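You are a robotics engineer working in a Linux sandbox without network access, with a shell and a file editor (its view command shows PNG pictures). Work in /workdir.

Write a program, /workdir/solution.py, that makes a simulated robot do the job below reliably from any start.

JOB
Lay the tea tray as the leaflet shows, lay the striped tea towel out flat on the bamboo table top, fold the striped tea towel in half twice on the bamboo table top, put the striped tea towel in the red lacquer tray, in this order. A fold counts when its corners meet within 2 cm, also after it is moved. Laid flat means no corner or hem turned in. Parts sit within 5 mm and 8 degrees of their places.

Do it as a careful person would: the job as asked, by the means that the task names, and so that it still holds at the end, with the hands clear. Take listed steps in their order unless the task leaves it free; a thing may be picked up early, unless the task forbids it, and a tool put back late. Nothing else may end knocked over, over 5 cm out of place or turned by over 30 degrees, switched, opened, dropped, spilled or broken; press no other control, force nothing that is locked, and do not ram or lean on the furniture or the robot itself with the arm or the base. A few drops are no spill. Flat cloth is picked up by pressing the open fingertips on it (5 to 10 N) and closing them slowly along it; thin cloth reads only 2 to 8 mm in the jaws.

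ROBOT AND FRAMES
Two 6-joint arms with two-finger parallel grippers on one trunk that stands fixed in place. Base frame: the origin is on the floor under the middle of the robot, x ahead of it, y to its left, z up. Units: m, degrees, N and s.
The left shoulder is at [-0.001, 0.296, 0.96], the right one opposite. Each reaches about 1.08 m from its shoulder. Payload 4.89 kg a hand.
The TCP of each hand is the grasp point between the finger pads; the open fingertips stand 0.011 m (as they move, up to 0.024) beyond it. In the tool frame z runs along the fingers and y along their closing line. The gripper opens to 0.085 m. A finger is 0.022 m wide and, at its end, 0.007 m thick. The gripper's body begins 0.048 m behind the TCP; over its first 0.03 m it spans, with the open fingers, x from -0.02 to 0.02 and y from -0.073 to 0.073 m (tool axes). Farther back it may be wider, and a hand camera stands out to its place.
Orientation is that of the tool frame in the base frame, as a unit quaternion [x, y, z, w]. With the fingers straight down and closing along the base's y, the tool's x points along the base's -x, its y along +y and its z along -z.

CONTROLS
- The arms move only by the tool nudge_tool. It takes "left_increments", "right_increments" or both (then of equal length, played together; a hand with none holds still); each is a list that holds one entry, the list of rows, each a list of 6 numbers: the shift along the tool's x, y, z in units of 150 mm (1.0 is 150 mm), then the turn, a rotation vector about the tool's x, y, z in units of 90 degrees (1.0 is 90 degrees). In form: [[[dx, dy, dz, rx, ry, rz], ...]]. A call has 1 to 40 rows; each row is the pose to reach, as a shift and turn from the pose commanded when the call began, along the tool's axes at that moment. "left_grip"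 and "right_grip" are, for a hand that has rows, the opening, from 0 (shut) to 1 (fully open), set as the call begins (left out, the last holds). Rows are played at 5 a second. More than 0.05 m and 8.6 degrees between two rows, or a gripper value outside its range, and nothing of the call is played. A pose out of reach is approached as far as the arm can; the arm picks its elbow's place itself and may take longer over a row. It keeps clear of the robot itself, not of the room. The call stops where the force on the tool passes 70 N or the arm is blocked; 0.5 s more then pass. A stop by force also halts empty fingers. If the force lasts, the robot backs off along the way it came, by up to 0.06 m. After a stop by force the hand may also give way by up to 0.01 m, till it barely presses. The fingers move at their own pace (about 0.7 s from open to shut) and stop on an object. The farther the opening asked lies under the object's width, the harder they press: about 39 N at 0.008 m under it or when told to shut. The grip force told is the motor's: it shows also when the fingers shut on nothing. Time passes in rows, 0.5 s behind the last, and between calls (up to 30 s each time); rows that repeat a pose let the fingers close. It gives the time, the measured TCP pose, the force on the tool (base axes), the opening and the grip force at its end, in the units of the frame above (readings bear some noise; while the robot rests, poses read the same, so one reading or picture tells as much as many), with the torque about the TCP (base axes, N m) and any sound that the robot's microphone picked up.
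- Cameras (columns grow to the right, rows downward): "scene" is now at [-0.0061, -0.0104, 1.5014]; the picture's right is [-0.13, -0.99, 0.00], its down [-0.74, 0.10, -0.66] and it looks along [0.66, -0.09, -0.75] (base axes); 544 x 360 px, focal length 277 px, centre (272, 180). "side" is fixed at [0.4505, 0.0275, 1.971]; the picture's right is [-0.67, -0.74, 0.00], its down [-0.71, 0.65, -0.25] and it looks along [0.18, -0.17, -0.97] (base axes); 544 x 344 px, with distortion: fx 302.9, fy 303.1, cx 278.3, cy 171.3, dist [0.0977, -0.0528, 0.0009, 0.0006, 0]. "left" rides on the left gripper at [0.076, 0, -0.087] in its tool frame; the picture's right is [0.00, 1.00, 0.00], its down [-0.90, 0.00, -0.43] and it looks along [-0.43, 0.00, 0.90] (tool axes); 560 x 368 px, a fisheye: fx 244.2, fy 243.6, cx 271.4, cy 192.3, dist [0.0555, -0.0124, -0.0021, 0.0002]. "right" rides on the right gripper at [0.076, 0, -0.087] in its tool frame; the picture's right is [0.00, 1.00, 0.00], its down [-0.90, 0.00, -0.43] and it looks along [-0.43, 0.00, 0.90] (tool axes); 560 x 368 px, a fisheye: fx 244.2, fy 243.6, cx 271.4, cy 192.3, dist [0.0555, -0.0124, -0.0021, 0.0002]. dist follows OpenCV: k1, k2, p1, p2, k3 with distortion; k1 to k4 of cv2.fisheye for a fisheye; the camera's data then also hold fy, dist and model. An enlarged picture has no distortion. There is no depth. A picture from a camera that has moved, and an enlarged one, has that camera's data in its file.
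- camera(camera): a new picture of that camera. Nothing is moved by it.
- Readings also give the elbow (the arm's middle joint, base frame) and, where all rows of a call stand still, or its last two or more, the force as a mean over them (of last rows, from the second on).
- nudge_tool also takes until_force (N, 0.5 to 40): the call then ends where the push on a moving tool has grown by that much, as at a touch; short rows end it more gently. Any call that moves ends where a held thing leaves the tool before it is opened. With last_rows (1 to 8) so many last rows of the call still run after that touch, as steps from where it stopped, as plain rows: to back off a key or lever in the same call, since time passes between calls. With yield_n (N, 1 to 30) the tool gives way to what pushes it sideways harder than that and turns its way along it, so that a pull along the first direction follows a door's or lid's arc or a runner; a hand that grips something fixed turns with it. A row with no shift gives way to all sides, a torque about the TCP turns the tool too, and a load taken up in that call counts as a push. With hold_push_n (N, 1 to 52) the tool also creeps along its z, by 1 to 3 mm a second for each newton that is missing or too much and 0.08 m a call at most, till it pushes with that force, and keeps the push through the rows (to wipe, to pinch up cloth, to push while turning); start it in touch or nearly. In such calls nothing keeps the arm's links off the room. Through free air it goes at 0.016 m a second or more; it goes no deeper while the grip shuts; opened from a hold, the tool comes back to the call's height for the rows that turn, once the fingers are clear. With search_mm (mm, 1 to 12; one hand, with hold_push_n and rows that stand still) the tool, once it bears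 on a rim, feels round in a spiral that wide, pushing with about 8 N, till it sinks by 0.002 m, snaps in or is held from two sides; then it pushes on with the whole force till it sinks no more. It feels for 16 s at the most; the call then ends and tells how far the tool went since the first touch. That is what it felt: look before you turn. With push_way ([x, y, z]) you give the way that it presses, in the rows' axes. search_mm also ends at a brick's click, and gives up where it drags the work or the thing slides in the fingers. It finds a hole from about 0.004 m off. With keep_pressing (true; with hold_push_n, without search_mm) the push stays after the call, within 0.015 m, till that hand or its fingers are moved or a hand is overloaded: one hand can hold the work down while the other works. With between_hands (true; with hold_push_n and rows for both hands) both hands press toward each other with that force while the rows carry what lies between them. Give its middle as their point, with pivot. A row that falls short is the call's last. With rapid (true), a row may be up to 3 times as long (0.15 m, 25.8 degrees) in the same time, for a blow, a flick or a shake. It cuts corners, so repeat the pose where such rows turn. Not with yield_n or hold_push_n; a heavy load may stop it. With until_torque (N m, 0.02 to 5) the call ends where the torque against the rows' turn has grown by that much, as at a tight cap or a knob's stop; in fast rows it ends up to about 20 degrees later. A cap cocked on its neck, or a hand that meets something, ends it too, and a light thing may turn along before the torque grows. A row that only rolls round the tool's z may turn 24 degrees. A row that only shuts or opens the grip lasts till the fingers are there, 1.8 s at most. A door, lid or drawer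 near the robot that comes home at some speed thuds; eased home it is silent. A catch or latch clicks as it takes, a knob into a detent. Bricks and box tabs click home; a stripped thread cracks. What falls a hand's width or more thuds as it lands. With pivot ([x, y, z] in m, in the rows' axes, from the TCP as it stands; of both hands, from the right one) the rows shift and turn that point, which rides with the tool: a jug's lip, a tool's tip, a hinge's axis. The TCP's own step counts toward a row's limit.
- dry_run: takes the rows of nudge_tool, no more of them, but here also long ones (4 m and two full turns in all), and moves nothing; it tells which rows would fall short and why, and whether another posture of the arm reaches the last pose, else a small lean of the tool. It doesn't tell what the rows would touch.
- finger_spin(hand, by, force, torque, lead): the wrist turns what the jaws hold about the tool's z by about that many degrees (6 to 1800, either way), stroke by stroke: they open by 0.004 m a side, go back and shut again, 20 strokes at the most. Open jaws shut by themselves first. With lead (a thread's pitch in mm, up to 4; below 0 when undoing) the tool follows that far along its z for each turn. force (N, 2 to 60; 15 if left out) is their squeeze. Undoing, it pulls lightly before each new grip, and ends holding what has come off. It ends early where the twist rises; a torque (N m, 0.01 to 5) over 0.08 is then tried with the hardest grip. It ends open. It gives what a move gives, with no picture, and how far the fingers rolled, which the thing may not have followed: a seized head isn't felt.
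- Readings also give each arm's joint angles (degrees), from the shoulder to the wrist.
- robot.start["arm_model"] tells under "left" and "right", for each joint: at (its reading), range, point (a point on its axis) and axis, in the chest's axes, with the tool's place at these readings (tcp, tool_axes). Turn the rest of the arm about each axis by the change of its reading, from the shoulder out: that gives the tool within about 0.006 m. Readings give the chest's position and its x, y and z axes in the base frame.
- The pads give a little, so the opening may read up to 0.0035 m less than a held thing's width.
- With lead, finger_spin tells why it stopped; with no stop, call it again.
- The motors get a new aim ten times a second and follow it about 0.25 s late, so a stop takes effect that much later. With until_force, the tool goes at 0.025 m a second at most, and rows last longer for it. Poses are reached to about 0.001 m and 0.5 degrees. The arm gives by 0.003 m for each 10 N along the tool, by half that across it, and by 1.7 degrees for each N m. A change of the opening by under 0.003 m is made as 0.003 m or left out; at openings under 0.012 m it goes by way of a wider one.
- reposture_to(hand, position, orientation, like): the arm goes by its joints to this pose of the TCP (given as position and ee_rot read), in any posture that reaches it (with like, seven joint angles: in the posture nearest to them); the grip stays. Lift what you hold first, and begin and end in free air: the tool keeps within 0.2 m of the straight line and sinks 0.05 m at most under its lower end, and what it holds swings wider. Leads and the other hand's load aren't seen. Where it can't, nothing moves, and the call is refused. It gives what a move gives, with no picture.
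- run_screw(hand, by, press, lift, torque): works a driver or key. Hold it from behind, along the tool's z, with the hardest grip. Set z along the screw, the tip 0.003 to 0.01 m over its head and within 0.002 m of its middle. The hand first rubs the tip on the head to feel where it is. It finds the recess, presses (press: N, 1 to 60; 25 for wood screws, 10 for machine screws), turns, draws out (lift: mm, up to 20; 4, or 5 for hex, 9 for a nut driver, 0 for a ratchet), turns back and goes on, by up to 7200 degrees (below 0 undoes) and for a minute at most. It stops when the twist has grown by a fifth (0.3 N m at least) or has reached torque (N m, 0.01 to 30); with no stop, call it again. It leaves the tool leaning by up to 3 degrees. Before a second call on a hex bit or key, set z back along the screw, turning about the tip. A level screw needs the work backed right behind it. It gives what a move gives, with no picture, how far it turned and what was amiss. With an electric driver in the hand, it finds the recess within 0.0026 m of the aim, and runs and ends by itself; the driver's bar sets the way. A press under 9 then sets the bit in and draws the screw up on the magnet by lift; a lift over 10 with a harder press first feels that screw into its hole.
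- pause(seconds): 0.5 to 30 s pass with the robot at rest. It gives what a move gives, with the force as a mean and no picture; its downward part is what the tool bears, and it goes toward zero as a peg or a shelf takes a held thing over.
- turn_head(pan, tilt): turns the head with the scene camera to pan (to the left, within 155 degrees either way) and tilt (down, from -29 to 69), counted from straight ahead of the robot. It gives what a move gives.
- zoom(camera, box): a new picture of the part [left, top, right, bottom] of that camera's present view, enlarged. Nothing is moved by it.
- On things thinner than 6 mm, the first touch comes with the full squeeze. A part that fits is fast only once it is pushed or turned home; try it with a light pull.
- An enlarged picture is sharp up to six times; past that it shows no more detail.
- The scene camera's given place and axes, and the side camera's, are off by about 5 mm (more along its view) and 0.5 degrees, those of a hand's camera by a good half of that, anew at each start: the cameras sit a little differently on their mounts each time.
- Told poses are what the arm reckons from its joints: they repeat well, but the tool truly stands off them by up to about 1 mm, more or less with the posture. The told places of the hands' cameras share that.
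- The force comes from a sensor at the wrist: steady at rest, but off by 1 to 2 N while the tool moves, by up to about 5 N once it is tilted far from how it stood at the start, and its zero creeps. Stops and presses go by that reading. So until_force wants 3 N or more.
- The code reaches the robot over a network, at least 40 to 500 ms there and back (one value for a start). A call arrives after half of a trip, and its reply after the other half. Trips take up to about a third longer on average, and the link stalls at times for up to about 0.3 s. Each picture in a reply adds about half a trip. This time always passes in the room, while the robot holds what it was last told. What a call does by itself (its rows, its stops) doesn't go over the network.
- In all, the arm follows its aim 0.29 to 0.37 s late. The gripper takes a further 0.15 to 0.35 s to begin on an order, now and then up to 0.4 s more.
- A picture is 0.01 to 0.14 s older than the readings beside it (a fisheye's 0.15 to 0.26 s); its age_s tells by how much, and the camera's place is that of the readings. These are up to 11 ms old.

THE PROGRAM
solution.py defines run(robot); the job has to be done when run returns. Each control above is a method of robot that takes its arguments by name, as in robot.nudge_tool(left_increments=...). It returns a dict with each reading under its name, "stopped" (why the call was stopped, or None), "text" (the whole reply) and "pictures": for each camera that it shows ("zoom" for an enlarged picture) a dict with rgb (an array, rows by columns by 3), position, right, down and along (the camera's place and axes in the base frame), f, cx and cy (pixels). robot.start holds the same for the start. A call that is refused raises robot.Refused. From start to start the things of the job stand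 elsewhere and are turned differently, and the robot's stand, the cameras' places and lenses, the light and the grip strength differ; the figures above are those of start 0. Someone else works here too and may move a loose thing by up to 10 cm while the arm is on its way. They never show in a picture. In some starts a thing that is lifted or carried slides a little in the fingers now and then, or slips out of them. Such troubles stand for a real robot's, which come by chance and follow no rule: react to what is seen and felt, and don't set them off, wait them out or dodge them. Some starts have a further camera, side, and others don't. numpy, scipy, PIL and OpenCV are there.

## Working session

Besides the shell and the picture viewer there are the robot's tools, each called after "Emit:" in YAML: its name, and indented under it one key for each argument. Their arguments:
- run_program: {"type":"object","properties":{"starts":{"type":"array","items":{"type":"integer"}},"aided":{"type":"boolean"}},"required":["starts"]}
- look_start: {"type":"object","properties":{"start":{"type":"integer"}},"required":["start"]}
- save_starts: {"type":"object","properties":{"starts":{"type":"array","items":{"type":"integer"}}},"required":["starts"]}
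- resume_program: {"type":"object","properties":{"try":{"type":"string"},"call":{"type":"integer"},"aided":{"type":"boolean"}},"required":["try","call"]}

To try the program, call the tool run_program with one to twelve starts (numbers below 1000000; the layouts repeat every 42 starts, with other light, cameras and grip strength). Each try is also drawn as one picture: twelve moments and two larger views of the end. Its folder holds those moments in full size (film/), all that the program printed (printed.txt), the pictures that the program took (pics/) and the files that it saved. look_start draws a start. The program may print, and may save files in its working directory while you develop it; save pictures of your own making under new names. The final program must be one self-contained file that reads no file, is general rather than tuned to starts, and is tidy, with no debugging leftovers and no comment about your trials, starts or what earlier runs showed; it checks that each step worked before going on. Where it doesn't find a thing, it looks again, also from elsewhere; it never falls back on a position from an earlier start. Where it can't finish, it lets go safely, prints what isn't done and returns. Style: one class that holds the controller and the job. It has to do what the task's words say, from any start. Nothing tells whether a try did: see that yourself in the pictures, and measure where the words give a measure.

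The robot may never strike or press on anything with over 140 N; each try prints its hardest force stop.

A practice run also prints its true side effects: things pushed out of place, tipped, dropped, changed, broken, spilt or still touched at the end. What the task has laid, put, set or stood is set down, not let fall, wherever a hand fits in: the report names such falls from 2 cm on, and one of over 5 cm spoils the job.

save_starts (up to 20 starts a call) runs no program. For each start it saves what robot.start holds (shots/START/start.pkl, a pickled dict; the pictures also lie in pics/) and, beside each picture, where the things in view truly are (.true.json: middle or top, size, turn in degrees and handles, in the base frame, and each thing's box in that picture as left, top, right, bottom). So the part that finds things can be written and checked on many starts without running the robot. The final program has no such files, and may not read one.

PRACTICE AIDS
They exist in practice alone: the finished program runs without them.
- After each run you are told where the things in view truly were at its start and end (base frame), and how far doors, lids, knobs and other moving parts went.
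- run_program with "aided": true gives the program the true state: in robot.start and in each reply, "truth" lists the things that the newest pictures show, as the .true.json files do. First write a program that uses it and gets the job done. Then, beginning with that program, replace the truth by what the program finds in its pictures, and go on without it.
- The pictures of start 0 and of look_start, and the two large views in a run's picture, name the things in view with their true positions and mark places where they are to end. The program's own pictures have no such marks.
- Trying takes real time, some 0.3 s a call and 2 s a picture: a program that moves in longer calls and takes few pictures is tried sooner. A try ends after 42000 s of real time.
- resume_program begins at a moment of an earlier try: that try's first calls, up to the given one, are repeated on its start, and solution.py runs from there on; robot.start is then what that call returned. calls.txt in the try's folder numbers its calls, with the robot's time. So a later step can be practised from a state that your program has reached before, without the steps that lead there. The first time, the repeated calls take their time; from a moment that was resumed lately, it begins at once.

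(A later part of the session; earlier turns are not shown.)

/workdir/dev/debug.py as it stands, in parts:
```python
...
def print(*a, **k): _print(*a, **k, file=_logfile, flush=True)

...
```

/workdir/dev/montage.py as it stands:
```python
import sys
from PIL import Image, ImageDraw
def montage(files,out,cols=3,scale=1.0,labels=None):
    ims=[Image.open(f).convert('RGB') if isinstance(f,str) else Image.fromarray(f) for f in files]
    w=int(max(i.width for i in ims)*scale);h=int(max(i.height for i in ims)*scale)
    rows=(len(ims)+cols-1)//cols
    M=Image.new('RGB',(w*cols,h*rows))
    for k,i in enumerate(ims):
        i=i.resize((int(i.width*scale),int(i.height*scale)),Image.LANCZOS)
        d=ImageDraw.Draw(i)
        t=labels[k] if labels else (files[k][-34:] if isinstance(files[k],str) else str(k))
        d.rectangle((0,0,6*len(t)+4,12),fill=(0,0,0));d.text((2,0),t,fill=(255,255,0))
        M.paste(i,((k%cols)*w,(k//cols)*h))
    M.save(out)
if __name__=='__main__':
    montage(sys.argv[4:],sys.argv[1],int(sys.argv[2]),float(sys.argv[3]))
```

Emit:
run_program:
  starts: [33,546,549,551,552,554,556,559,565,568,570,575]
  aided: true

```text
start 33: the program ran to its end; ended at 1709 s after 714 calls; force stops 0; side effects: none; picture: runs/082_start33/film.png
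truly, at the start (base frame, m): clay teapot middle [0.575, -0.417, 0.767], turned -96.0 degrees; teapot lid middle [0.528, -0.527, 0.754], turned -13.0 degrees; small tea cup middle [0.513, -0.237, 0.756], turned 57.0 degrees; small tea cup middle [0.489, -0.426, 0.756], turned -74.0 degrees; small tea cup middle [0.483, -0.349, 0.756], turned 67.0 degrees; striped tea towel middle [0.67, -0.127, 0.762], its own corners [[0.662, -0.013, 0.741], [0.631, -0.125, 0.742], [0.685, -0.248, 0.741], [0.766, -0.053, 0.768]], 22% lying open; bamboo table top top [0.784, -0.12, 0.74], turned -90.0 degrees; towel tray top [0.705, 0.169, 0.744], turned -99.0 degrees; red lacquer tray middle [0.705, 0.169, 0.749], turned -99.0 degrees
truly, at the end (base frame, m): clay teapot middle [0.735, -0.494, 0.785], turned -90.0 degrees; teapot lid middle [0.736, -0.495, 0.82], turned -13.0 degrees; small tea cup middle [0.7, -0.355, 0.774], turned 57.0 degrees; small tea cup middle [0.76, -0.387, 0.774], turned -74.0 degrees; small tea cup middle [0.701, -0.418, 0.774], turned 67.0 degrees; striped tea towel middle [0.551, -0.146, 0.744], its own corners [[0.479, -0.381, 0.741], [0.695, -0.103, 0.752], [0.482, 0.085, 0.752], [0.674, -0.183, 0.754]], 54% lying open; bamboo table top top [0.784, -0.12, 0.74], turned -90.0 degrees; towel tray top [0.705, 0.169, 0.744], turned -99.0 degrees; red lacquer tray middle [0.705, 0.169, 0.749], turned -99.0 degrees; leaflet middle [0.965, -0.236, 0.873], turned -91.0 degrees

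start 546: the program ran to its end; ended at 667 s after 299 calls; force stops 0; side effects: none; picture: runs/082_start546/film.png
truly, at the start (base frame, m): clay teapot middle [0.616, -0.485, 0.767], turned -85.0 degrees; teapot lid middle [0.533, -0.399, 0.754], turned -167.0 degrees; small tea cup middle [0.576, -0.161, 0.756], turned -163.0 degrees; small tea cup middle [0.538, -0.29, 0.756], turned 76.0 degrees; small tea cup middle [0.773, -0.27, 0.756], turned 49.0 degrees; striped tea towel middle [0.71, -0.041, 0.76], its own corners [[0.745, 0.074, 0.741], [0.672, -0.015, 0.742], [0.694, -0.167, 0.741], [0.753, 0.017, 0.758]], 23% lying open; bamboo table top top [0.834, -0.12, 0.74], turned -90.0 degrees; towel tray top [0.635, 0.181, 0.744], turned -89.0 degrees; red lacquer tray middle [0.635, 0.181, 0.749], turned -89.0 degrees; tea tray middle [0.784, -0.435, 0.751], turned -90.0 degrees
truly, at the end (base frame, m): clay teapot middle [0.785, -0.494, 0.785], turned -90.0 degrees; teapot lid middle [0.784, -0.494, 0.82], turned -167.0 degrees; small tea cup middle [0.751, -0.354, 0.774], turned -163.0 degrees; small tea cup middle [0.751, -0.417, 0.774], turned 76.0 degrees; small tea cup middle [0.809, -0.387, 0.774], turned 50.0 degrees; striped tea towel middle [0.634, 0.188, 0.748], its own corners [[0.701, 0.27, 0.745], [0.696, 0.273, 0.749], [0.701, 0.274, 0.751], [0.699, 0.274, 0.752]], 27% lying open; bamboo table top top [0.834, -0.12, 0.74], turned -90.0 degrees; towel tray top [0.635, 0.181, 0.744], turned -89.0 degrees; red lacquer tray middle [0.635, 0.181, 0.749], turned -89.0 degrees; tea tray middle [0.784, -0.435, 0.751], turned -90.0 degrees

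start 549: the program ran to its end; ended at 731 s after 316 calls; force stops 0; side effects: none; picture: runs/082_start549/film.png
truly, at the start (base frame, m): clay teapot middle [0.504, -0.56, 0.767], turned -89.0 degrees; teapot lid middle [0.438, -0.346, 0.754], turned 131.0 degrees; small tea cup middle [0.512, -0.445, 0.756], turned 67.0 degrees; small tea cup middle [0.432, -0.44, 0.756], turned -9.0 degrees; small tea cup middle [0.501, -0.226, 0.756], turned 33.0 degrees; striped tea towel middle [0.705, -0.121, 0.763], its own corners [[0.72, -0.003, 0.741], [0.67, -0.123, 0.741], [0.677, -0.247, 0.741], [0.837, -0.104, 0.741]], 26% lying open; towel tray top [0.545, 0.129, 0.744], turned -88.0 degrees; red lacquer tray middle [0.545, 0.129, 0.749], turned -88.0 degrees; tea tray middle [0.684, -0.485, 0.751], turned -90.0 degrees
truly, at the end (base frame, m): clay teapot middle [0.684, -0.543, 0.785], turned -91.0 degrees; teapot lid middle [0.684, -0.544, 0.82], turned 129.0 degrees; small tea cup middle [0.711, -0.439, 0.774], turned 67.0 degrees; small tea cup middle [0.653, -0.471, 0.774], turned -9.0 degrees; small tea cup middle [0.65, -0.408, 0.774], turned 33.0 degrees; striped tea towel middle [0.544, 0.132, 0.748], its own corners [[0.611, 0.212, 0.745], [0.607, 0.214, 0.747], [0.616, 0.22, 0.748], [0.607, 0.22, 0.75]], 27% lying open; bamboo table top top [0.734, -0.17, 0.74], turned -90.0 degrees; towel tray top [0.545, 0.129, 0.744], turned -88.0 degrees; red lacquer tray middle [0.545, 0.129, 0.749], turned -88.0 degrees; tea tray middle [0.684, -0.485, 0.751], turned -90.0 degrees

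start 551: the program ran to its end; ended at 1235 s after 447 calls; force stops 0; side effects: none; picture: runs/082_start551/film.png
truly, at the start (base frame, m): clay teapot middle [0.679, -0.547, 0.767], turned 61.0 degrees; teapot lid middle [0.572, -0.613, 0.754], turned 145.0 degrees; small tea cup middle [0.552, -0.524, 0.756], turned 69.0 degrees; small tea cup middle [0.609, -0.358, 0.756], turned 66.0 degrees; small tea cup middle [0.712, -0.301, 0.756], turned 77.0 degrees; striped tea towel middle [0.787, -0.189, 0.76], its own corners [[0.755, -0.068, 0.741], [0.753, -0.191, 0.741], [0.815, -0.295, 0.741], [0.907, -0.181, 0.741]], 24% lying open; bamboo table top top [0.884, -0.22, 0.74], turned -90.0 degrees; towel tray top [0.781, 0.077, 0.744], turned -109.0 degrees; red lacquer tray middle [0.781, 0.077, 0.749], turned -109.0 degrees; tea tray middle [0.834, -0.535, 0.751], turned -90.0 degrees
truly, at the end (base frame, m): clay teapot middle [0.833, -0.595, 0.785], turned -90.0 degrees; teapot lid middle [0.832, -0.594, 0.82], turned 144.0 degrees; small tea cup middle [0.8, -0.518, 0.774], turned 69.0 degrees; small tea cup middle [0.8, -0.455, 0.774], turned 67.0 degrees; small tea cup middle [0.858, -0.488, 0.774], turned 78.0 degrees; striped tea towel middle [0.784, 0.079, 0.749], its own corners [[0.873, 0.137, 0.756], [0.872, 0.139, 0.755], [0.88, 0.134, 0.752], [0.874, 0.134, 0.745]], 26% lying open; bamboo table top top [0.884, -0.22, 0.74], turned -90.0 degrees; towel tray top [0.781, 0.077, 0.744], turned -109.0 degrees; red lacquer tray middle [0.781, 0.077, 0.749], turned -109.0 degrees; tea tray middle [0.834, -0.535, 0.751], turned -90.0 degrees

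start 552: the program ran to its end; ended at 837 s after 347 calls; force stops 0; side effects: none; picture: runs/082_start552/film.png
truly, at the start (base frame, m): clay teapot middle [0.687, -0.609, 0.767], turned 62.0 degrees; teapot lid middle [0.559, -0.62, 0.754], turned -34.0 degrees; small tea cup middle [0.581, -0.49, 0.756], turned -111.0 degrees; small tea cup middle [0.666, -0.449, 0.756], turned 121.0 degrees; small tea cup middle [0.772, -0.358, 0.756], turned 86.0 degrees; striped tea towel middle [0.81, -0.229, 0.762], its own corners [[0.774, -0.117, 0.741], [0.774, -0.245, 0.741], [0.854, -0.331, 0.741], [0.926, -0.161, 0.751]], 25% lying open; bamboo table top top [0.884, -0.22, 0.74], turned -90.0 degrees; towel tray top [0.725, 0.075, 0.744], turned -86.0 degrees; red lacquer tray middle [0.725, 0.075, 0.749], turned -86.0 degrees
truly, at the end (base frame, m): clay teapot middle [0.833, -0.595, 0.785], turned -90.0 degrees; teapot lid middle [0.831, -0.594, 0.82], turned -34.0 degrees; small tea cup middle [0.801, -0.457, 0.774], turned -111.0 degrees; small tea cup middle [0.801, -0.518, 0.774], turned 120.0 degrees; small tea cup middle [0.86, -0.487, 0.774], turned 85.0 degrees; striped tea towel middle [0.726, 0.079, 0.748], its own corners [[0.788, 0.166, 0.745], [0.787, 0.168, 0.749], [0.787, 0.172, 0.75], [0.785, 0.172, 0.752]], 26% lying open; bamboo table top top [0.884, -0.22, 0.74], turned -90.0 degrees; towel tray top [0.725, 0.075, 0.744], turned -86.0 degrees; red lacquer tray middle [0.725, 0.075, 0.749], turned -86.0 degrees; tea tray middle [0.834, -0.535, 0.751], turned -90.0 degrees

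start 554: the program ran to its end; ended at 794 s after 356 calls; force stops 0; side effects: none; picture: runs/082_start554/film.png
truly, at the start (base frame, m): clay teapot middle [0.593, -0.569, 0.767], turned -103.0 degrees; teapot lid middle [0.478, -0.639, 0.754], turned 170.0 degrees; small tea cup middle [0.502, -0.568, 0.756], turned -91.0 degrees; small tea cup middle [0.572, -0.383, 0.756], turned -13.0 degrees; small tea cup middle [0.5, -0.295, 0.756], turned -27.0 degrees; striped tea towel middle [0.749, -0.217, 0.761], its own corners [[0.777, -0.1, 0.741], [0.714, -0.203, 0.741], [0.746, -0.324, 0.741], [0.808, -0.193, 0.769]], 22% lying open; towel tray top [0.585, 0.105, 0.744], turned -95.0 degrees; red lacquer tray middle [0.585, 0.105, 0.749], turned -95.0 degrees; tea tray middle [0.734, -0.535, 0.751], turned -90.0 degrees
truly, at the end (base frame, m): clay teapot middle [0.734, -0.595, 0.785], turned -90.0 degrees; teapot lid middle [0.732, -0.595, 0.82], turned 169.0 degrees; small tea cup middle [0.701, -0.518, 0.774], turned -50.0 degrees; small tea cup middle [0.759, -0.488, 0.774], turned -13.0 degrees; small tea cup middle [0.7, -0.455, 0.774], turned -26.0 degrees; striped tea towel middle [0.586, 0.112, 0.748], its own corners [[0.663, 0.188, 0.745], [0.659, 0.19, 0.752], [0.666, 0.185, 0.752], [0.662, 0.187, 0.753]], 26% lying open; bamboo table top top [0.784, -0.22, 0.74], turned -90.0 degrees; towel tray top [0.585, 0.105, 0.744], turned -95.0 degrees; red lacquer tray middle [0.585, 0.105, 0.749], turned -95.0 degrees; tea tray middle [0.734, -0.535, 0.751], turned -90.0 degrees

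start 556: the program ran to its end; ended at 1069 s after 411 calls; force stops 0; side effects: none; picture: runs/082_start556/film.png
truly, at the start (base frame, m): clay teapot middle [0.588, -0.506, 0.767], turned -95.0 degrees; teapot lid middle [0.584, -0.178, 0.754], turned 152.0 degrees; small tea cup middle [0.484, -0.361, 0.756], turned -58.0 degrees; small tea cup middle [0.478, -0.532, 0.756], turned -94.0 degrees; small tea cup middle [0.648, -0.265, 0.756], turned -70.0 degrees; striped tea towel middle [0.736, -0.092, 0.759], its own corners [[0.753, 0.025, 0.741], [0.695, -0.088, 0.741], [0.733, -0.199, 0.741], [0.859, -0.026, 0.741]], 26% lying open; bamboo table top top [0.784, -0.12, 0.74], turned -90.0 degrees; towel tray top [0.689, 0.199, 0.744], turned -96.0 degrees; red lacquer tray middle [0.689, 0.199, 0.749], turned -96.0 degrees; tea tray middle [0.734, -0.435, 0.751], turned -90.0 degrees
truly, at the end (base frame, m): clay teapot middle [0.734, -0.494, 0.785], turned -91.0 degrees; teapot lid middle [0.735, -0.494, 0.82], turned 152.0 degrees; small tea cup middle [0.7, -0.419, 0.774], turned -59.0 degrees; small tea cup middle [0.702, -0.357, 0.774], turned -79.0 degrees; small tea cup middle [0.76, -0.388, 0.774], turned -70.0 degrees; striped tea towel middle [0.696, 0.202, 0.748], its own corners [[0.773, 0.277, 0.746], [0.769, 0.275, 0.745], [0.772, 0.278, 0.753], [0.775, 0.279, 0.748]], 26% lying open; bamboo table top top [0.784, -0.12, 0.74], turned -90.0 degrees; towel tray top [0.689, 0.199, 0.744], turned -96.0 degrees; red lacquer tray middle [0.689, 0.199, 0.749], turned -96.0 degrees; tea tray middle [0.734, -0.435, 0.751], turned -90.0 degrees

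start 559: the program ran to its end; ended at 622 s after 269 calls; force stops 0; side effects: none; picture: runs/082_start559/film.png
truly, at the start (base frame, m): clay teapot middle [0.546, -0.538, 0.767], turned -94.0 degrees; teapot lid middle [0.448, -0.578, 0.754], turned 37.0 degrees; small tea cup middle [0.445, -0.483, 0.756], turned 44.0 degrees; small tea cup middle [0.558, -0.32, 0.756], turned -103.0 degrees; small tea cup middle [0.47, -0.365, 0.756], turned -71.0 degrees; striped tea towel middle [0.715, -0.18, 0.762], its own corners [[0.69, -0.063, 0.741], [0.679, -0.193, 0.741], [0.737, -0.295, 0.741], [0.78, -0.136, 0.782]], 22% lying open; bamboo table top top [0.734, -0.17, 0.74], turned -90.0 degrees; towel tray top [0.619, 0.125, 0.744], turned -114.0 degrees; red lacquer tray middle [0.619, 0.125, 0.749], turned -114.0 degrees
truly, at the end (base frame, m): clay teapot middle [0.684, -0.545, 0.785], turned -90.0 degrees; teapot lid middle [0.684, -0.544, 0.82], turned 36.0 degrees; small tea cup middle [0.65, -0.47, 0.774], turned 43.0 degrees; small tea cup middle [0.71, -0.438, 0.774], turned -103.0 degrees; small tea cup middle [0.649, -0.406, 0.774], turned -70.0 degrees; striped tea towel middle [0.623, 0.123, 0.748], its own corners [[0.716, 0.169, 0.745], [0.717, 0.171, 0.748], [0.723, 0.175, 0.75], [0.717, 0.18, 0.751]], 27% lying open; bamboo table top top [0.734, -0.17, 0.74], turned -90.0 degrees; towel tray top [0.619, 0.125, 0.744], turned -114.0 degrees; red lacquer tray middle [0.619, 0.125, 0.749], turned -114.0 degrees; tea tray middle [0.684, -0.485, 0.751], turned -90.0 degrees

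start 565: the program ran to its end; ended at 341 s after 195 calls; force stops 0; side effects: none; picture: runs/082_start565/film.png
truly, at the start (base frame, m): clay teapot middle [0.632, -0.494, 0.767], turned -88.0 degrees; teapot lid middle [0.543, -0.584, 0.754], turned -86.0 degrees; small tea cup middle [0.542, -0.481, 0.756], turned 132.0 degrees; small tea cup middle [0.615, -0.229, 0.756], turned 90.0 degrees; small tea cup middle [0.611, -0.332, 0.756], turned -23.0 degrees; striped tea towel middle [0.734, -0.141, 0.761], its own corners [[0.762, -0.027, 0.741], [0.686, -0.136, 0.741], [0.709, -0.246, 0.741], [0.781, -0.075, 0.741]], 20% lying open; bamboo table top top [0.834, -0.17, 0.74], turned -90.0 degrees; towel tray top [0.64, 0.129, 0.744], turned -89.0 degrees; tea tray middle [0.784, -0.485, 0.751], turned -90.0 degrees; red lacquer tray middle [0.64, 0.129, 0.749], turned -89.0 degrees
truly, at the end (base frame, m): clay teapot middle [0.786, -0.545, 0.785], turned -90.0 degrees; teapot lid middle [0.785, -0.546, 0.82], turned -86.0 degrees; small tea cup middle [0.824, -0.453, 0.79], turned 121.0 degrees; small tea cup middle [0.778, -0.427, 0.783], turned 56.0 degrees; small tea cup middle [0.816, -0.445, 0.779], turned -27.0 degrees; striped tea towel middle [0.734, -0.141, 0.761], its own corners [[0.762, -0.027, 0.741], [0.686, -0.136, 0.741], [0.709, -0.246, 0.741], [0.781, -0.075, 0.741]], 20% lying open; bamboo table top top [0.834, -0.17, 0.74], turned -90.0 degrees; towel tray top [0.64, 0.129, 0.744], turned -89.0 degrees; red lacquer tray middle [0.64, 0.129, 0.749], turned -89.0 degrees; tea tray middle [0.784, -0.485, 0.751], turned -90.0 degrees

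start 568: the program ran to its end; ended at 711 s after 282 calls; force stops 0; side effects: none; picture: runs/082_start568/film.png
truly, at the start (base frame, m): clay teapot middle [0.597, -0.502, 0.767], turned -88.0 degrees; teapot lid middle [0.599, -0.35, 0.754], turned 174.0 degrees; small tea cup middle [0.596, -0.244, 0.756], turned 74.0 degrees; small tea cup middle [0.481, -0.246, 0.756], turned -175.0 degrees; small tea cup middle [0.52, -0.314, 0.756], turned 89.0 degrees; striped tea towel middle [0.747, -0.055, 0.76], its own corners [[0.727, 0.078, 0.741], [0.71, -0.057, 0.742], [0.765, -0.17, 0.741], [0.852, -0.097, 0.759]], 24% lying open; bamboo table top top [0.784, -0.12, 0.74], turned -90.0 degrees; towel tray top [0.731, 0.19, 0.744], turned -104.0 degrees; red lacquer tray middle [0.731, 0.19, 0.749], turned -104.0 degrees; tea tray middle [0.734, -0.435, 0.751], turned -90.0 degrees
truly, at the end (base frame, m): clay teapot middle [0.733, -0.494, 0.785], turned -90.0 degrees; teapot lid middle [0.732, -0.494, 0.82], turned 174.0 degrees; small tea cup middle [0.759, -0.386, 0.774], turned 74.0 degrees; small tea cup middle [0.699, -0.355, 0.774], turned -175.0 degrees; small tea cup middle [0.701, -0.418, 0.774], turned 89.0 degrees; striped tea towel middle [0.731, 0.195, 0.748], its own corners [[0.819, 0.257, 0.745], [0.815, 0.26, 0.75], [0.821, 0.26, 0.752], [0.815, 0.261, 0.753]], 26% lying open; bamboo table top top [0.784, -0.12, 0.74], turned -90.0 degrees; towel tray top [0.731, 0.19, 0.744], turned -104.0 degrees; tea tray middle [0.734, -0.435, 0.751], turned -90.0 degrees; red lacquer tray middle [0.731, 0.19, 0.749], turned -104.0 degrees

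start 570: the program ran to its end; ended at 774 s after 319 calls; force stops 0; side effects: none; picture: runs/082_start570/film.png
truly, at the start (base frame, m): clay teapot middle [0.55, -0.48, 0.767], turned -93.0 degrees; teapot lid middle [0.537, -0.193, 0.754], turned 132.0 degrees; small tea cup middle [0.469, -0.513, 0.756], turned -104.0 degrees; small tea cup middle [0.427, -0.385, 0.756], turned 93.0 degrees; small tea cup middle [0.537, -0.365, 0.756], turned 121.0 degrees; striped tea towel middle [0.709, -0.127, 0.763], its own corners [[0.733, -0.017, 0.741], [0.678, -0.126, 0.741], [0.695, -0.247, 0.741], [0.827, -0.088, 0.77]], 24% lying open; towel tray top [0.529, 0.182, 0.744], turned -87.0 degrees; red lacquer tray middle [0.529, 0.182, 0.749], turned -87.0 degrees; tea tray middle [0.684, -0.435, 0.751], turned -90.0 degrees
truly, at the end (base frame, m): clay teapot middle [0.685, -0.495, 0.785], turned -90.0 degrees; teapot lid middle [0.686, -0.495, 0.82], turned 132.0 degrees; small tea cup middle [0.651, -0.418, 0.774], turned -43.0 degrees; small tea cup middle [0.651, -0.355, 0.774], turned 94.0 degrees; small tea cup middle [0.709, -0.386, 0.774], turned 129.0 degrees; striped tea towel middle [0.53, 0.187, 0.748], its own corners [[0.591, 0.27, 0.745], [0.59, 0.273, 0.747], [0.593, 0.275, 0.749], [0.592, 0.277, 0.754]], 26% lying open; bamboo table top top [0.734, -0.12, 0.74], turned -90.0 degrees; towel tray top [0.529, 0.182, 0.744], turned -87.0 degrees; red lacquer tray middle [0.529, 0.182, 0.749], turned -87.0 degrees; tea tray middle [0.684, -0.435, 0.751], turned -90.0 degrees

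start 575: the program ran to its end; ended at 807 s after 337 calls; force stops 0; side effects: none; picture: runs/082_start575/film.png
truly, at the start (base frame, m): clay teapot middle [0.514, -0.483, 0.767], turned -85.0 degrees; teapot lid middle [0.456, -0.319, 0.754], turned -40.0 degrees; small tea cup middle [0.436, -0.59, 0.756], turned 88.0 degrees; small tea cup middle [0.421, -0.424, 0.756], turned 3.0 degrees; small tea cup middle [0.604, -0.316, 0.756], turned -97.0 degrees; striped tea towel middle [0.707, -0.174, 0.762], its own corners [[0.693, -0.051, 0.741], [0.672, -0.178, 0.741], [0.729, -0.284, 0.741], [0.824, -0.133, 0.761]], 26% lying open; bamboo table top top [0.734, -0.17, 0.74], turned -90.0 degrees; towel tray top [0.671, 0.155, 0.744], turned -96.0 degrees; tea tray middle [0.684, -0.485, 0.751], turned -90.0 degrees; red lacquer tray middle [0.671, 0.155, 0.749], turned -96.0 degrees
truly, at the end (base frame, m): clay teapot middle [0.684, -0.546, 0.785], turned -91.0 degrees; teapot lid middle [0.682, -0.545, 0.82], turned -40.0 degrees; small tea cup middle [0.652, -0.408, 0.774], turned 97.0 degrees; small tea cup middle [0.65, -0.467, 0.774], turned 4.0 degrees; small tea cup middle [0.709, -0.438, 0.774], turned -98.0 degrees; striped tea towel middle [0.674, 0.154, 0.748], its own corners [[0.751, 0.227, 0.745], [0.748, 0.231, 0.752], [0.748, 0.234, 0.754], [0.745, 0.235, 0.755]], 26% lying open; bamboo table top top [0.734, -0.17, 0.74], turned -90.0 degrees; towel tray top [0.671, 0.155, 0.744], turned -96.0 degrees; tea tray middle [0.684, -0.485, 0.751], turned -90.0 degrees; red lacquer tray middle [0.671, 0.155, 0.749], turned -96.0 degrees
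```

```bash
cd /workdir; cp solution_080.py solution.py; python3 dev/f5.py 082; cut -c1-220 runs/082_start565/log.txt
```

```text
33: TEA@92 D O F flat@153 s flat@166 h16/11 h17/11 h17/12 h17/12 h17/12 q11 s q11 q11 q11 q11 q13 q12 q19/18 q15 q17/16 [353: the towel's end could not be taken at] p p p D O F flat@441 O F flat@483 h40/40X [501: the fold came out uneven.] p p p p p D p D O F flat@654 O F flat@696 D KeyError: 'time'
546: TEA@92 D O F flat@153 s s flat@174 h11 h11 h12 h11 q8 s q8 q7 q7 q8 TEA@298 **END@299 1187s**
     
549: TEA@117 D O F flat@178 s flat@191 h20/11 h20/12 h20/12 h20/12 q10 s q10 q11 q18/13 q11 TEA@315 **END@316 1219s**
     
551: TEA@125 D p D O D O D O F flat@280 O F flat@322 s flat@335 h7 h8 h8 q11 s q10 q10 q14 q11 TEA@446 **END@447 2411s**
     
552: TEA@110 D O F flat@171 O F flat@213 s flat@226 h6 h5 h7 q8 s q6 q6 q8 q8 q10 TEA@346 **END@347 1540s**
     
554: TEA@104 D O F flat@165 O F flat@207 s flat@220 h13 h13 h13 h13 q10 s q9 q9 q13 q14 q9 TEA@355 **END@356 1429s**
     
556: TEA@93 D p [135: the towel has left the fingers.] p D p D O F O F flat@272 s flat@285 h10 h10 h18/8 h17/7 q15 s q14 q12 q16 q9 TEA@410 **END@411 2123s**
     
559: TEA@92 D O F flat@153 h21/12 h21/12 h21/13 q11 s q9 q10 q16/11 q13 TEA@268 **END@269 1123s**
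     
565: Stopped, as the cup could not be set in its place. Not done: laying the tea tray **END@195 314s**
     
568: TEA@92 D O F flat@153 s flat@166 h16 h16 h16 q9 s q8 q7 q13 q10 TEA@281 **END@282 1232s**
     
570: TEA@92 D O F flat@153 s s flat@174 h4 h4 h8 h8 h8 h8 q11 s q11 q11 q18/9 q11 TEA@318 **END@319 1383s**
     
575: TEA@92 D O F flat@156 O F flat@198 s flat@211 h13 h13 h13 q14 s q9 q10 q20/12 q20/11 q14 TEA@336 **END@337 1495s**
     
[15|22s|20] locate [0, 'pic', 0] -> [[0.6327, -0.4917, 0.74], 93.0, 'arr(401, 561)']
[20|33s|29] take_part ['teapot', [0.6327, -0.4917, 0.74], [0.6327, -0.4904, 0.7736, 93.0, 1.0467, -19.9726]] -> True
[23|43s|40] lower_part [[0.7853, -0.541, 0.7916, 90.5833, 0.2036, -19.999]] -> 0.7909
[23|43s|40] set_part_down ['teapot', [0.7853, -0.541, 0.7916, 90.5833, 0.2036, -19.999]] -> True
[30|54s|51] locate [1, 'pic', 0] -> [[0.5449, -0.5842, 0.74], None, 'arr(401, 561)']
[35|65s|59] take_part ['lid', [0.5449, -0.5842, 0.74], [0.5449, -0.5764, 0.7818, 90.0, -0.0, -35.0]] -> True
[38|76s|70] lower_part [[0.7855, -0.5353, 0.8478, 90.0, -0.0, -35.0]] -> 0.8474
[38|76s|70] set_part_down ['lid', [0.7855, -0.5353, 0.8478, 90.0, -0.0, -35.0]] -> True
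[45|86s|79] locate [2, 'pic', 0] -> [[0.6121, -0.3309, 0.74], None, 'arr(401, 561)']
[50|96s|87] take_part ['cup', [0.6121, -0.3309, 0.74], [0.6124, -0.3307, 0.7757, 30.0, -4.3301, -2.5]] -> True
[53|107s|98] lower_part [[0.8105, -0.4359, 0.7937, 30.0, -4.3301, -2.5]] -> 0.797
[55|110s|101] lower_part [[0.8131, -0.4344, 0.7937, 30.0, -4.3301, -2.5]] -> 0.7972
[57|115s|105] lower_part [[0.8079, -0.4374, 0.7937, 30.0, -4.3301, -2.5]] -> 0.798
[59|119s|108] lower_part [[0.8157, -0.4329, 0.7937, 30.0, -4.3301, -2.5]] -> 0.7973
[61|123s|112] lower_part [[0.8053, -0.4389, 0.7937, 30.0, -4.3301, -2.5]] -> 0.7982
[63|127s|116] lower_part [[0.8105, -0.4359, 0.7937, 30.0, -4.3301, -2.5]] -> 0.7973
[63|127s|116] set_part_down ['cup', [0.8105, -0.4359, 0.7937, 30.0, -4.3301, -2.5]] -> True
[72|139s|128] inspect_tray [[0.7858, -0.483, 91.5833]] -> None
[76|145s|133] locate [2, 'pic', 1] -> [[0.5426, -0.4796, 0.74], None, 'arr(401, 561)']
[81|155s|142] take_part ['cup', [0.5426, -0.4796, 0.74], [0.5428, -0.4794, 0.7757, 30.0, -4.3301, -2.5]] -> True
[84|165s|154] lower_part [[0.8105, -0.4359, 0.7937, 30.0, -4.3301, -2.5]] -> 0.8144
[86|168s|158] lower_part [[0.8131, -0.4344, 0.7937, 30.0, -4.3301, -2.5]] -> 0.8201
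[88|172s|163] lower_part [[0.8079, -0.4374, 0.7937, 30.0, -4.3301, -2.5]] -> 0.8186
[90|177s|168] lower_part [[0.8157, -0.4329, 0.7937, 30.0, -4.3301, -2.5]] -> 0.8151
[92|181s|173] lower_part [[0.8053, -0.4389, 0.7937, 30.0, -4.3301, -2.5]] -> 0.8177
[94|184s|177] lower_part [[0.8105, -0.4359, 0.7937, 30.0, -4.3301, -2.5]] -> 0.8198
[94|184s|177] set_part_down ['cup', [0.8105, -0.4359, 0.7937, 30.0, -4.3301, -2.5]] -> True
[103|197s|188] inspect_tray [[0.7847, -0.4858, 90.5833]] -> None
[107|203s|194] locate [2, 'pic', 2] -> [[0.6157, -0.2289, 0.74], None, 'arr(401, 561)']
[112|213s|202] take_part ['cup', [0.6157, -0.2289, 0.74], [0.616, -0.229, 0.7757, -15.0, -4.8296, 1.2941]] -> True
[113|220s|211] SHORT right [0.8105, -0.4361, 0.8097, -15.0, -4.8296, 1.2941] [0.8132, -0.4449, 0.8353, -15.9846, -3.6091, -1.8073] [] [-11.  46.  70. 113.  92.   5.]
[114|224s|216] SHORT right [0.8132, -0.4449, 0.8353, -15.9846, -3.6091, -1.8073] [0.8097, -0.4377, 0.8103, -15.1893, -4.6827, 1.3184] [] [-12.  48.  71. 114.  90.   3.]
[121|235s|227] inspect_tray [[0.7847, -0.4858, 90.5833]] -> None
[125|240s|231] locate [2, 'pic', 3] -> None
[131|248s|238] inspect_tray [[0.7861, -0.4846, 91.5833]] -> None
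[139|260s|248] locate [2, 'pic', 4] -> None
[145|269s|255] inspect_tray [[0.7813, -0.4861, 87.5833]] -> None
[153|281s|265] locate [2, 'pic', 5] -> None
[159|291s|274] inspect_tray [[0.7847, -0.4858, 90.5833]] -> None
[167|301s|282] locate [2, 'pic', 6] -> None
[173|312s|291] inspect_tray [[0.7952, -0.4807, 93.5833]] -> None
[181|321s|299] locate [2, 'pic', 7] -> None
[187|330s|306] inspect_tray [[0.7846, -0.4836, 90.5833]] -> None
[193|337s|311] locate [2, 'pic', 8] -> None
Stopped, as the cup could not be set in its place. Not done: laying the tea tray; spreading and folding the towel into the red tray; seeing that the tea tray is still laid.
[195|341s|314] END
```

View /workdir/runs/082_start565/film.png

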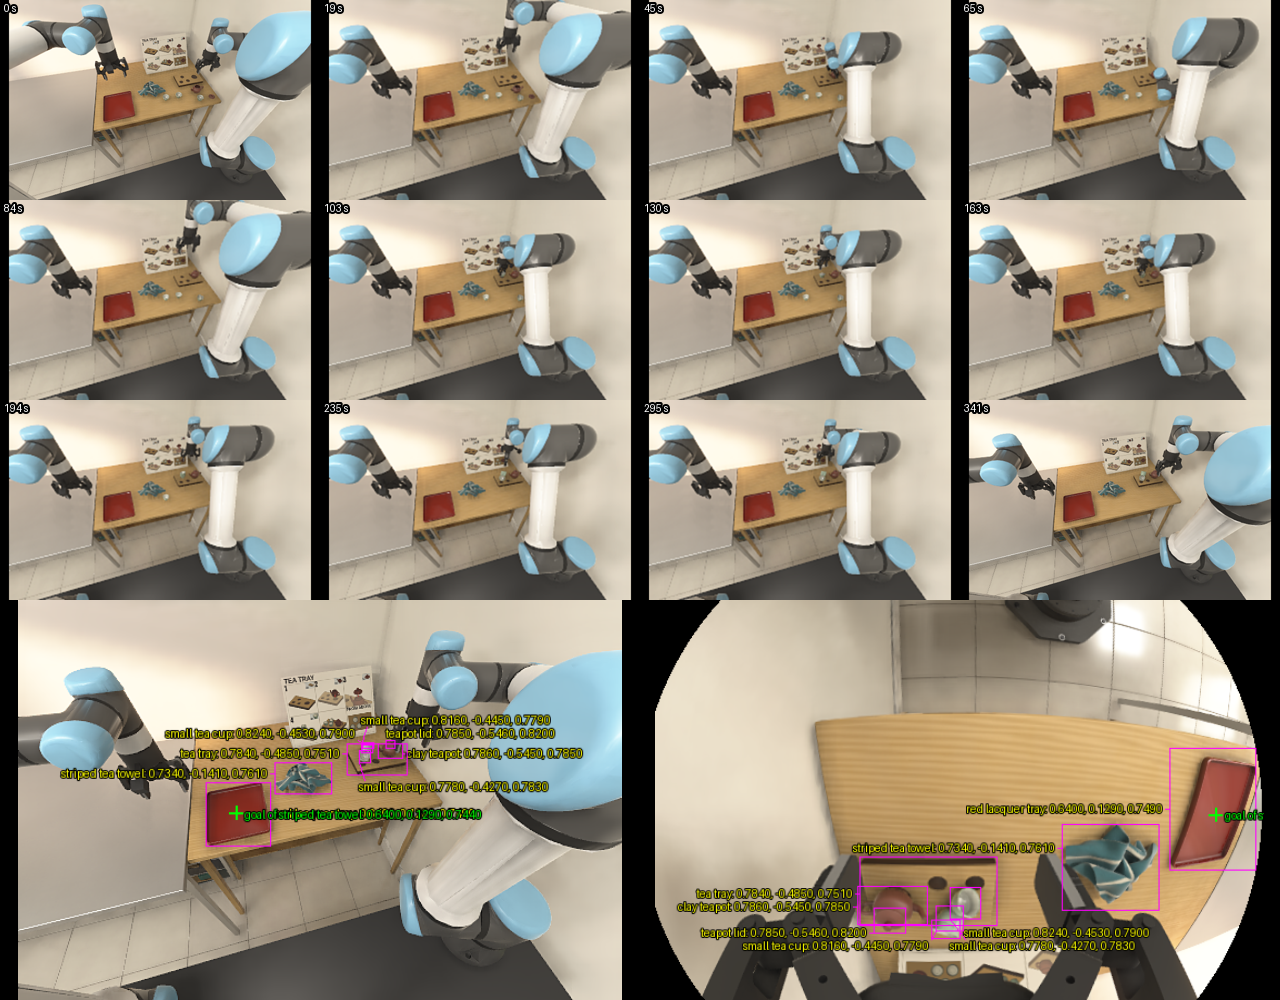

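```bash
cd /workdir; cat dev/util.py dev/lk2.py; python3 - <<'E'
import pickle,glob,numpy as np
for f in sorted(glob.glob('runs/082_start565/look*.pkl')):
    n=int(f[-7:-4])
    if 42<n<126:
        d=pickle.load(open(f,'rb')); print(n,d['tag'],[(t['centre'],t['tilt'],t['yaw']) for t in d['truth']['small tea cup']])
E
python3 dev/lk2.py 4 400 082_565:43-76
```

```text
import glob, json, pickle, sys
sys.path.insert(0,'/workdir/dev')
from montage import montage
from PIL import Image
for f in sorted(glob.glob('/workdir/src/[0-3]*.py')): exec(compile(open(f).read(),f,'exec'))
np.set_printoptions(precision=4, suppress=True, linewidth=200)
def truth(i):
    T={}
    for f in glob.glob(f'/workdir/shots/{i}/pics/*.true.json'):
        for t in json.load(open(f))['things']: T[t['name'],tuple(t.get('centre',t.get('top')))]=t
    return list(T.values())
def prep(pic):
    pic['tone']=toned(pic['rgb'],pic['mask']); return pic
def startpic(i,h):
    st=pickle.load(open(f'/workdir/shots/{i}/start.pkl','rb')); pic=st['pictures'][h]
    pic['mask']=unhidden(pic,np.array(st[h+'_position'])+finger_blocks(st[h+'_gripper_width'])@Rotation.from_quat(st[h+'_ee_rot']).as_matrix().T) if h!='scene' else np.ones(pic['rgb'].shape[:2],np.uint8)
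    return prep(pic)
def filepic(f):
    pic={k:(np.array(v) if isinstance(v,list) else v) for k,v in json.load(open(f.replace('.png','.json'))).items()}
    pic['rgb']=np.array(Image.open(f).convert('RGB')); pic['mask']=np.ones(pic['rgb'].shape[:2],np.uint8)
    return prep(pic)
def disp(tone,seen=None):
    im=np.clip(tone*np.array([190,150,95]),0,255).astype(np.uint8)
    if seen is not None: im[~seen]=im[~seen]//2+np.array([60,0,60],np.uint8)
    return im
def flip(im): return np.ascontiguousarray(im[::-1,::-1])
def lookpic(f):
    p=pickle.load(open(f,'rb')); im=cv2.imdecode(p.pop('png'),cv2.IMREAD_UNCHANGED); p['rgb']=np.ascontiguousarray(im[...,:3]); p['mask']=np.ascontiguousarray(im[...,3]); p['file']=f
    return prep(p)
def looks(pat,tag=None):
    out=[]
    for f in sorted(glob.glob(f'/workdir/runs/{pat}/**/look*.pkl',recursive=True)):
        p=lookpic(f)
        if tag is None or p['tag']==tag: out.append(p)
    return out
def drawview(pic,view,marks=(),truthc=None):
    tone,seen=sample(pic,view['points']); im=np.ascontiguousarray(disp(tone,seen)); o=view['points'][0,0,:2]
    px=lambda p:tuple(np.round((np.asarray(p)[:2]-o)/VIEW_STEP).astype(int)[::-1].tolist())
    im[view['towel']&~grown(view['towel'],-1)]=(255,255,0)
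    tips=find_tips(view)
    for t,d,f in tips: cv2.line(im,px(t),px(t+.026*d),(255,0,0) if f<1 else (0,0,255),1)
    for c in truthc if truthc is not None else []: cv2.circle(im,px(c),3,(255,0,255),1)
    for m in marks: cv2.circle(im,px(m),2,(0,255,0),-1)
    im=flip(im)
    for t,d,f in tips:
        u=px(t); cv2.putText(im,'%.1f'%f,(im.shape[1]-u[0]+3,im.shape[0]-u[1]),0,.35,(0,0,0),1)
    return im
# usage: lk2.py cols width run:lo-hi ...
exec(open('/workdir/dev/util.py').read())
a=sys.argv; w=int(a[2]); L=[]
for spec in a[3:]:
    r,g=spec.split(':'); lo,hi=map(int,(g.split('-')*2)[:2])
    L+=[lookpic(f) for f in sorted(glob.glob(f'/workdir/runs/{r.replace("_","_start")}/look*.pkl')) if lo<=int(f.split('look')[-1][:-4])<=hi]
im=lambda p:cv2.resize(p['rgb'],(w,w*p['rgb'].shape[0]//p['rgb'].shape[1]),interpolation=cv2.INTER_AREA)
montage([im(p) for p in L],'view/m.jpg',int(a[1]),1,[p['file'].split('start')[-1][:-4].replace('look','')+' '+p['tag'] for p in L])
43 lay_tea_tray [([0.542, -0.481, 0.756], 0, 132.0), ([0.615, -0.229, 0.756], 0, 90.0), ([0.611, -0.332, 0.756], 0, -23.0)]
45 locate [([0.542, -0.481, 0.756], 0, 132.0), ([0.615, -0.229, 0.756], 0, 90.0), ([0.611, -0.332, 0.756], 0, -23.0)]
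47 take_part [([0.542, -0.481, 0.756], 0, 132.0), ([0.615, -0.229, 0.756], 0, 90.0), ([0.611, -0.332, 0.756], 0, -23.0)]
66 lay_tea_tray [([0.542, -0.481, 0.756], 0, 132.0), ([0.615, -0.229, 0.756], 0, 90.0), ([0.81, -0.435, 0.777], 11, -23.0)]
68 lay_tea_tray [([0.542, -0.481, 0.756], 0, 132.0), ([0.615, -0.229, 0.756], 0, 90.0), ([0.81, -0.435, 0.777], 11, -23.0)]
70 inspect_tray [([0.542, -0.481, 0.756], 0, 132.0), ([0.615, -0.229, 0.756], 0, 90.0), ([0.81, -0.435, 0.777], 11, -23.0)]
72 inspect_tray [([0.542, -0.481, 0.756], 0, 132.0), ([0.615, -0.229, 0.756], 0, 90.0), ([0.81, -0.435, 0.777], 11, -23.0)]
74 locate [([0.542, -0.481, 0.756], 0, 132.0), ([0.615, -0.229, 0.756], 0, 90.0), ([0.81, -0.435, 0.777], 11, -23.0)]
76 locate [([0.542, -0.481, 0.756], 0, 132.0), ([0.615, -0.229, 0.756], 0, 90.0), ([0.81, -0.435, 0.777], 11, -23.0)]
78 take_part [([0.542, -0.481, 0.756], 0, 132.0), ([0.615, -0.229, 0.756], 0, 90.0), ([0.81, -0.435, 0.777], 11, -23.0)]
97 lay_tea_tray [([0.809, -0.441, 0.793], 22, 133.0), ([0.615, -0.229, 0.756], 0, 90.0), ([0.806, -0.44, 0.777], 13, -19.0)]
99 lay_tea_tray [([0.809, -0.441, 0.793], 22, 133.0), ([0.615, -0.229, 0.756], 0, 90.0), ([0.806, -0.44, 0.777], 13, -19.0)]
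101 inspect_tray [([0.809, -0.441, 0.793], 22, 133.0), ([0.615, -0.229, 0.756], 0, 90.0), ([0.806, -0.44, 0.777], 13, -19.0)]
103 inspect_tray [([0.809, -0.441, 0.793], 22, 133.0), ([0.615, -0.229, 0.756], 0, 90.0), ([0.806, -0.44, 0.777], 13, -19.0)]
105 locate [([0.809, -0.441, 0.793], 22, 133.0), ([0.615, -0.229, 0.756], 0, 90.0), ([0.806, -0.44, 0.777], 13, -19.0)]
107 locate [([0.809, -0.441, 0.793], 22, 133.0), ([0.615, -0.229, 0.756], 0, 90.0), ([0.806, -0.44, 0.777], 13, -19.0)]
109 take_part [([0.809, -0.441, 0.793], 22, 133.0), ([0.615, -0.229, 0.756], 0, 90.0), ([0.806, -0.44, 0.777], 13, -19.0)]
117 lay_tea_tray [([0.824, -0.453, 0.79], 34, 121.0), ([0.778, -0.427, 0.783], 62, 56.0), ([0.816, -0.445, 0.779], 42, -27.0)]
119 inspect_tray [([0.824, -0.453, 0.79], 34, 121.0), ([0.778, -0.427, 0.783], 62, 56.0), ([0.816, -0.445, 0.779], 42, -27.0)]
121 inspect_tray [([0.824, -0.453, 0.79], 34, 121.0), ([0.778, -0.427, 0.783], 62, 56.0), ([0.816, -0.445, 0.779], 42, -27.0)]
123 locate [([0.824, -0.453, 0.79], 34, 121.0), ([0.778, -0.427, 0.783], 62, 56.0), ([0.816, -0.445, 0.779], 42, -27.0)]
125 locate [([0.824, -0.453, 0.79], 34, 121.0), ([0.778, -0.427, 0.783], 62, 56.0), ([0.816, -0.445, 0.779], 42, -27.0)]
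```

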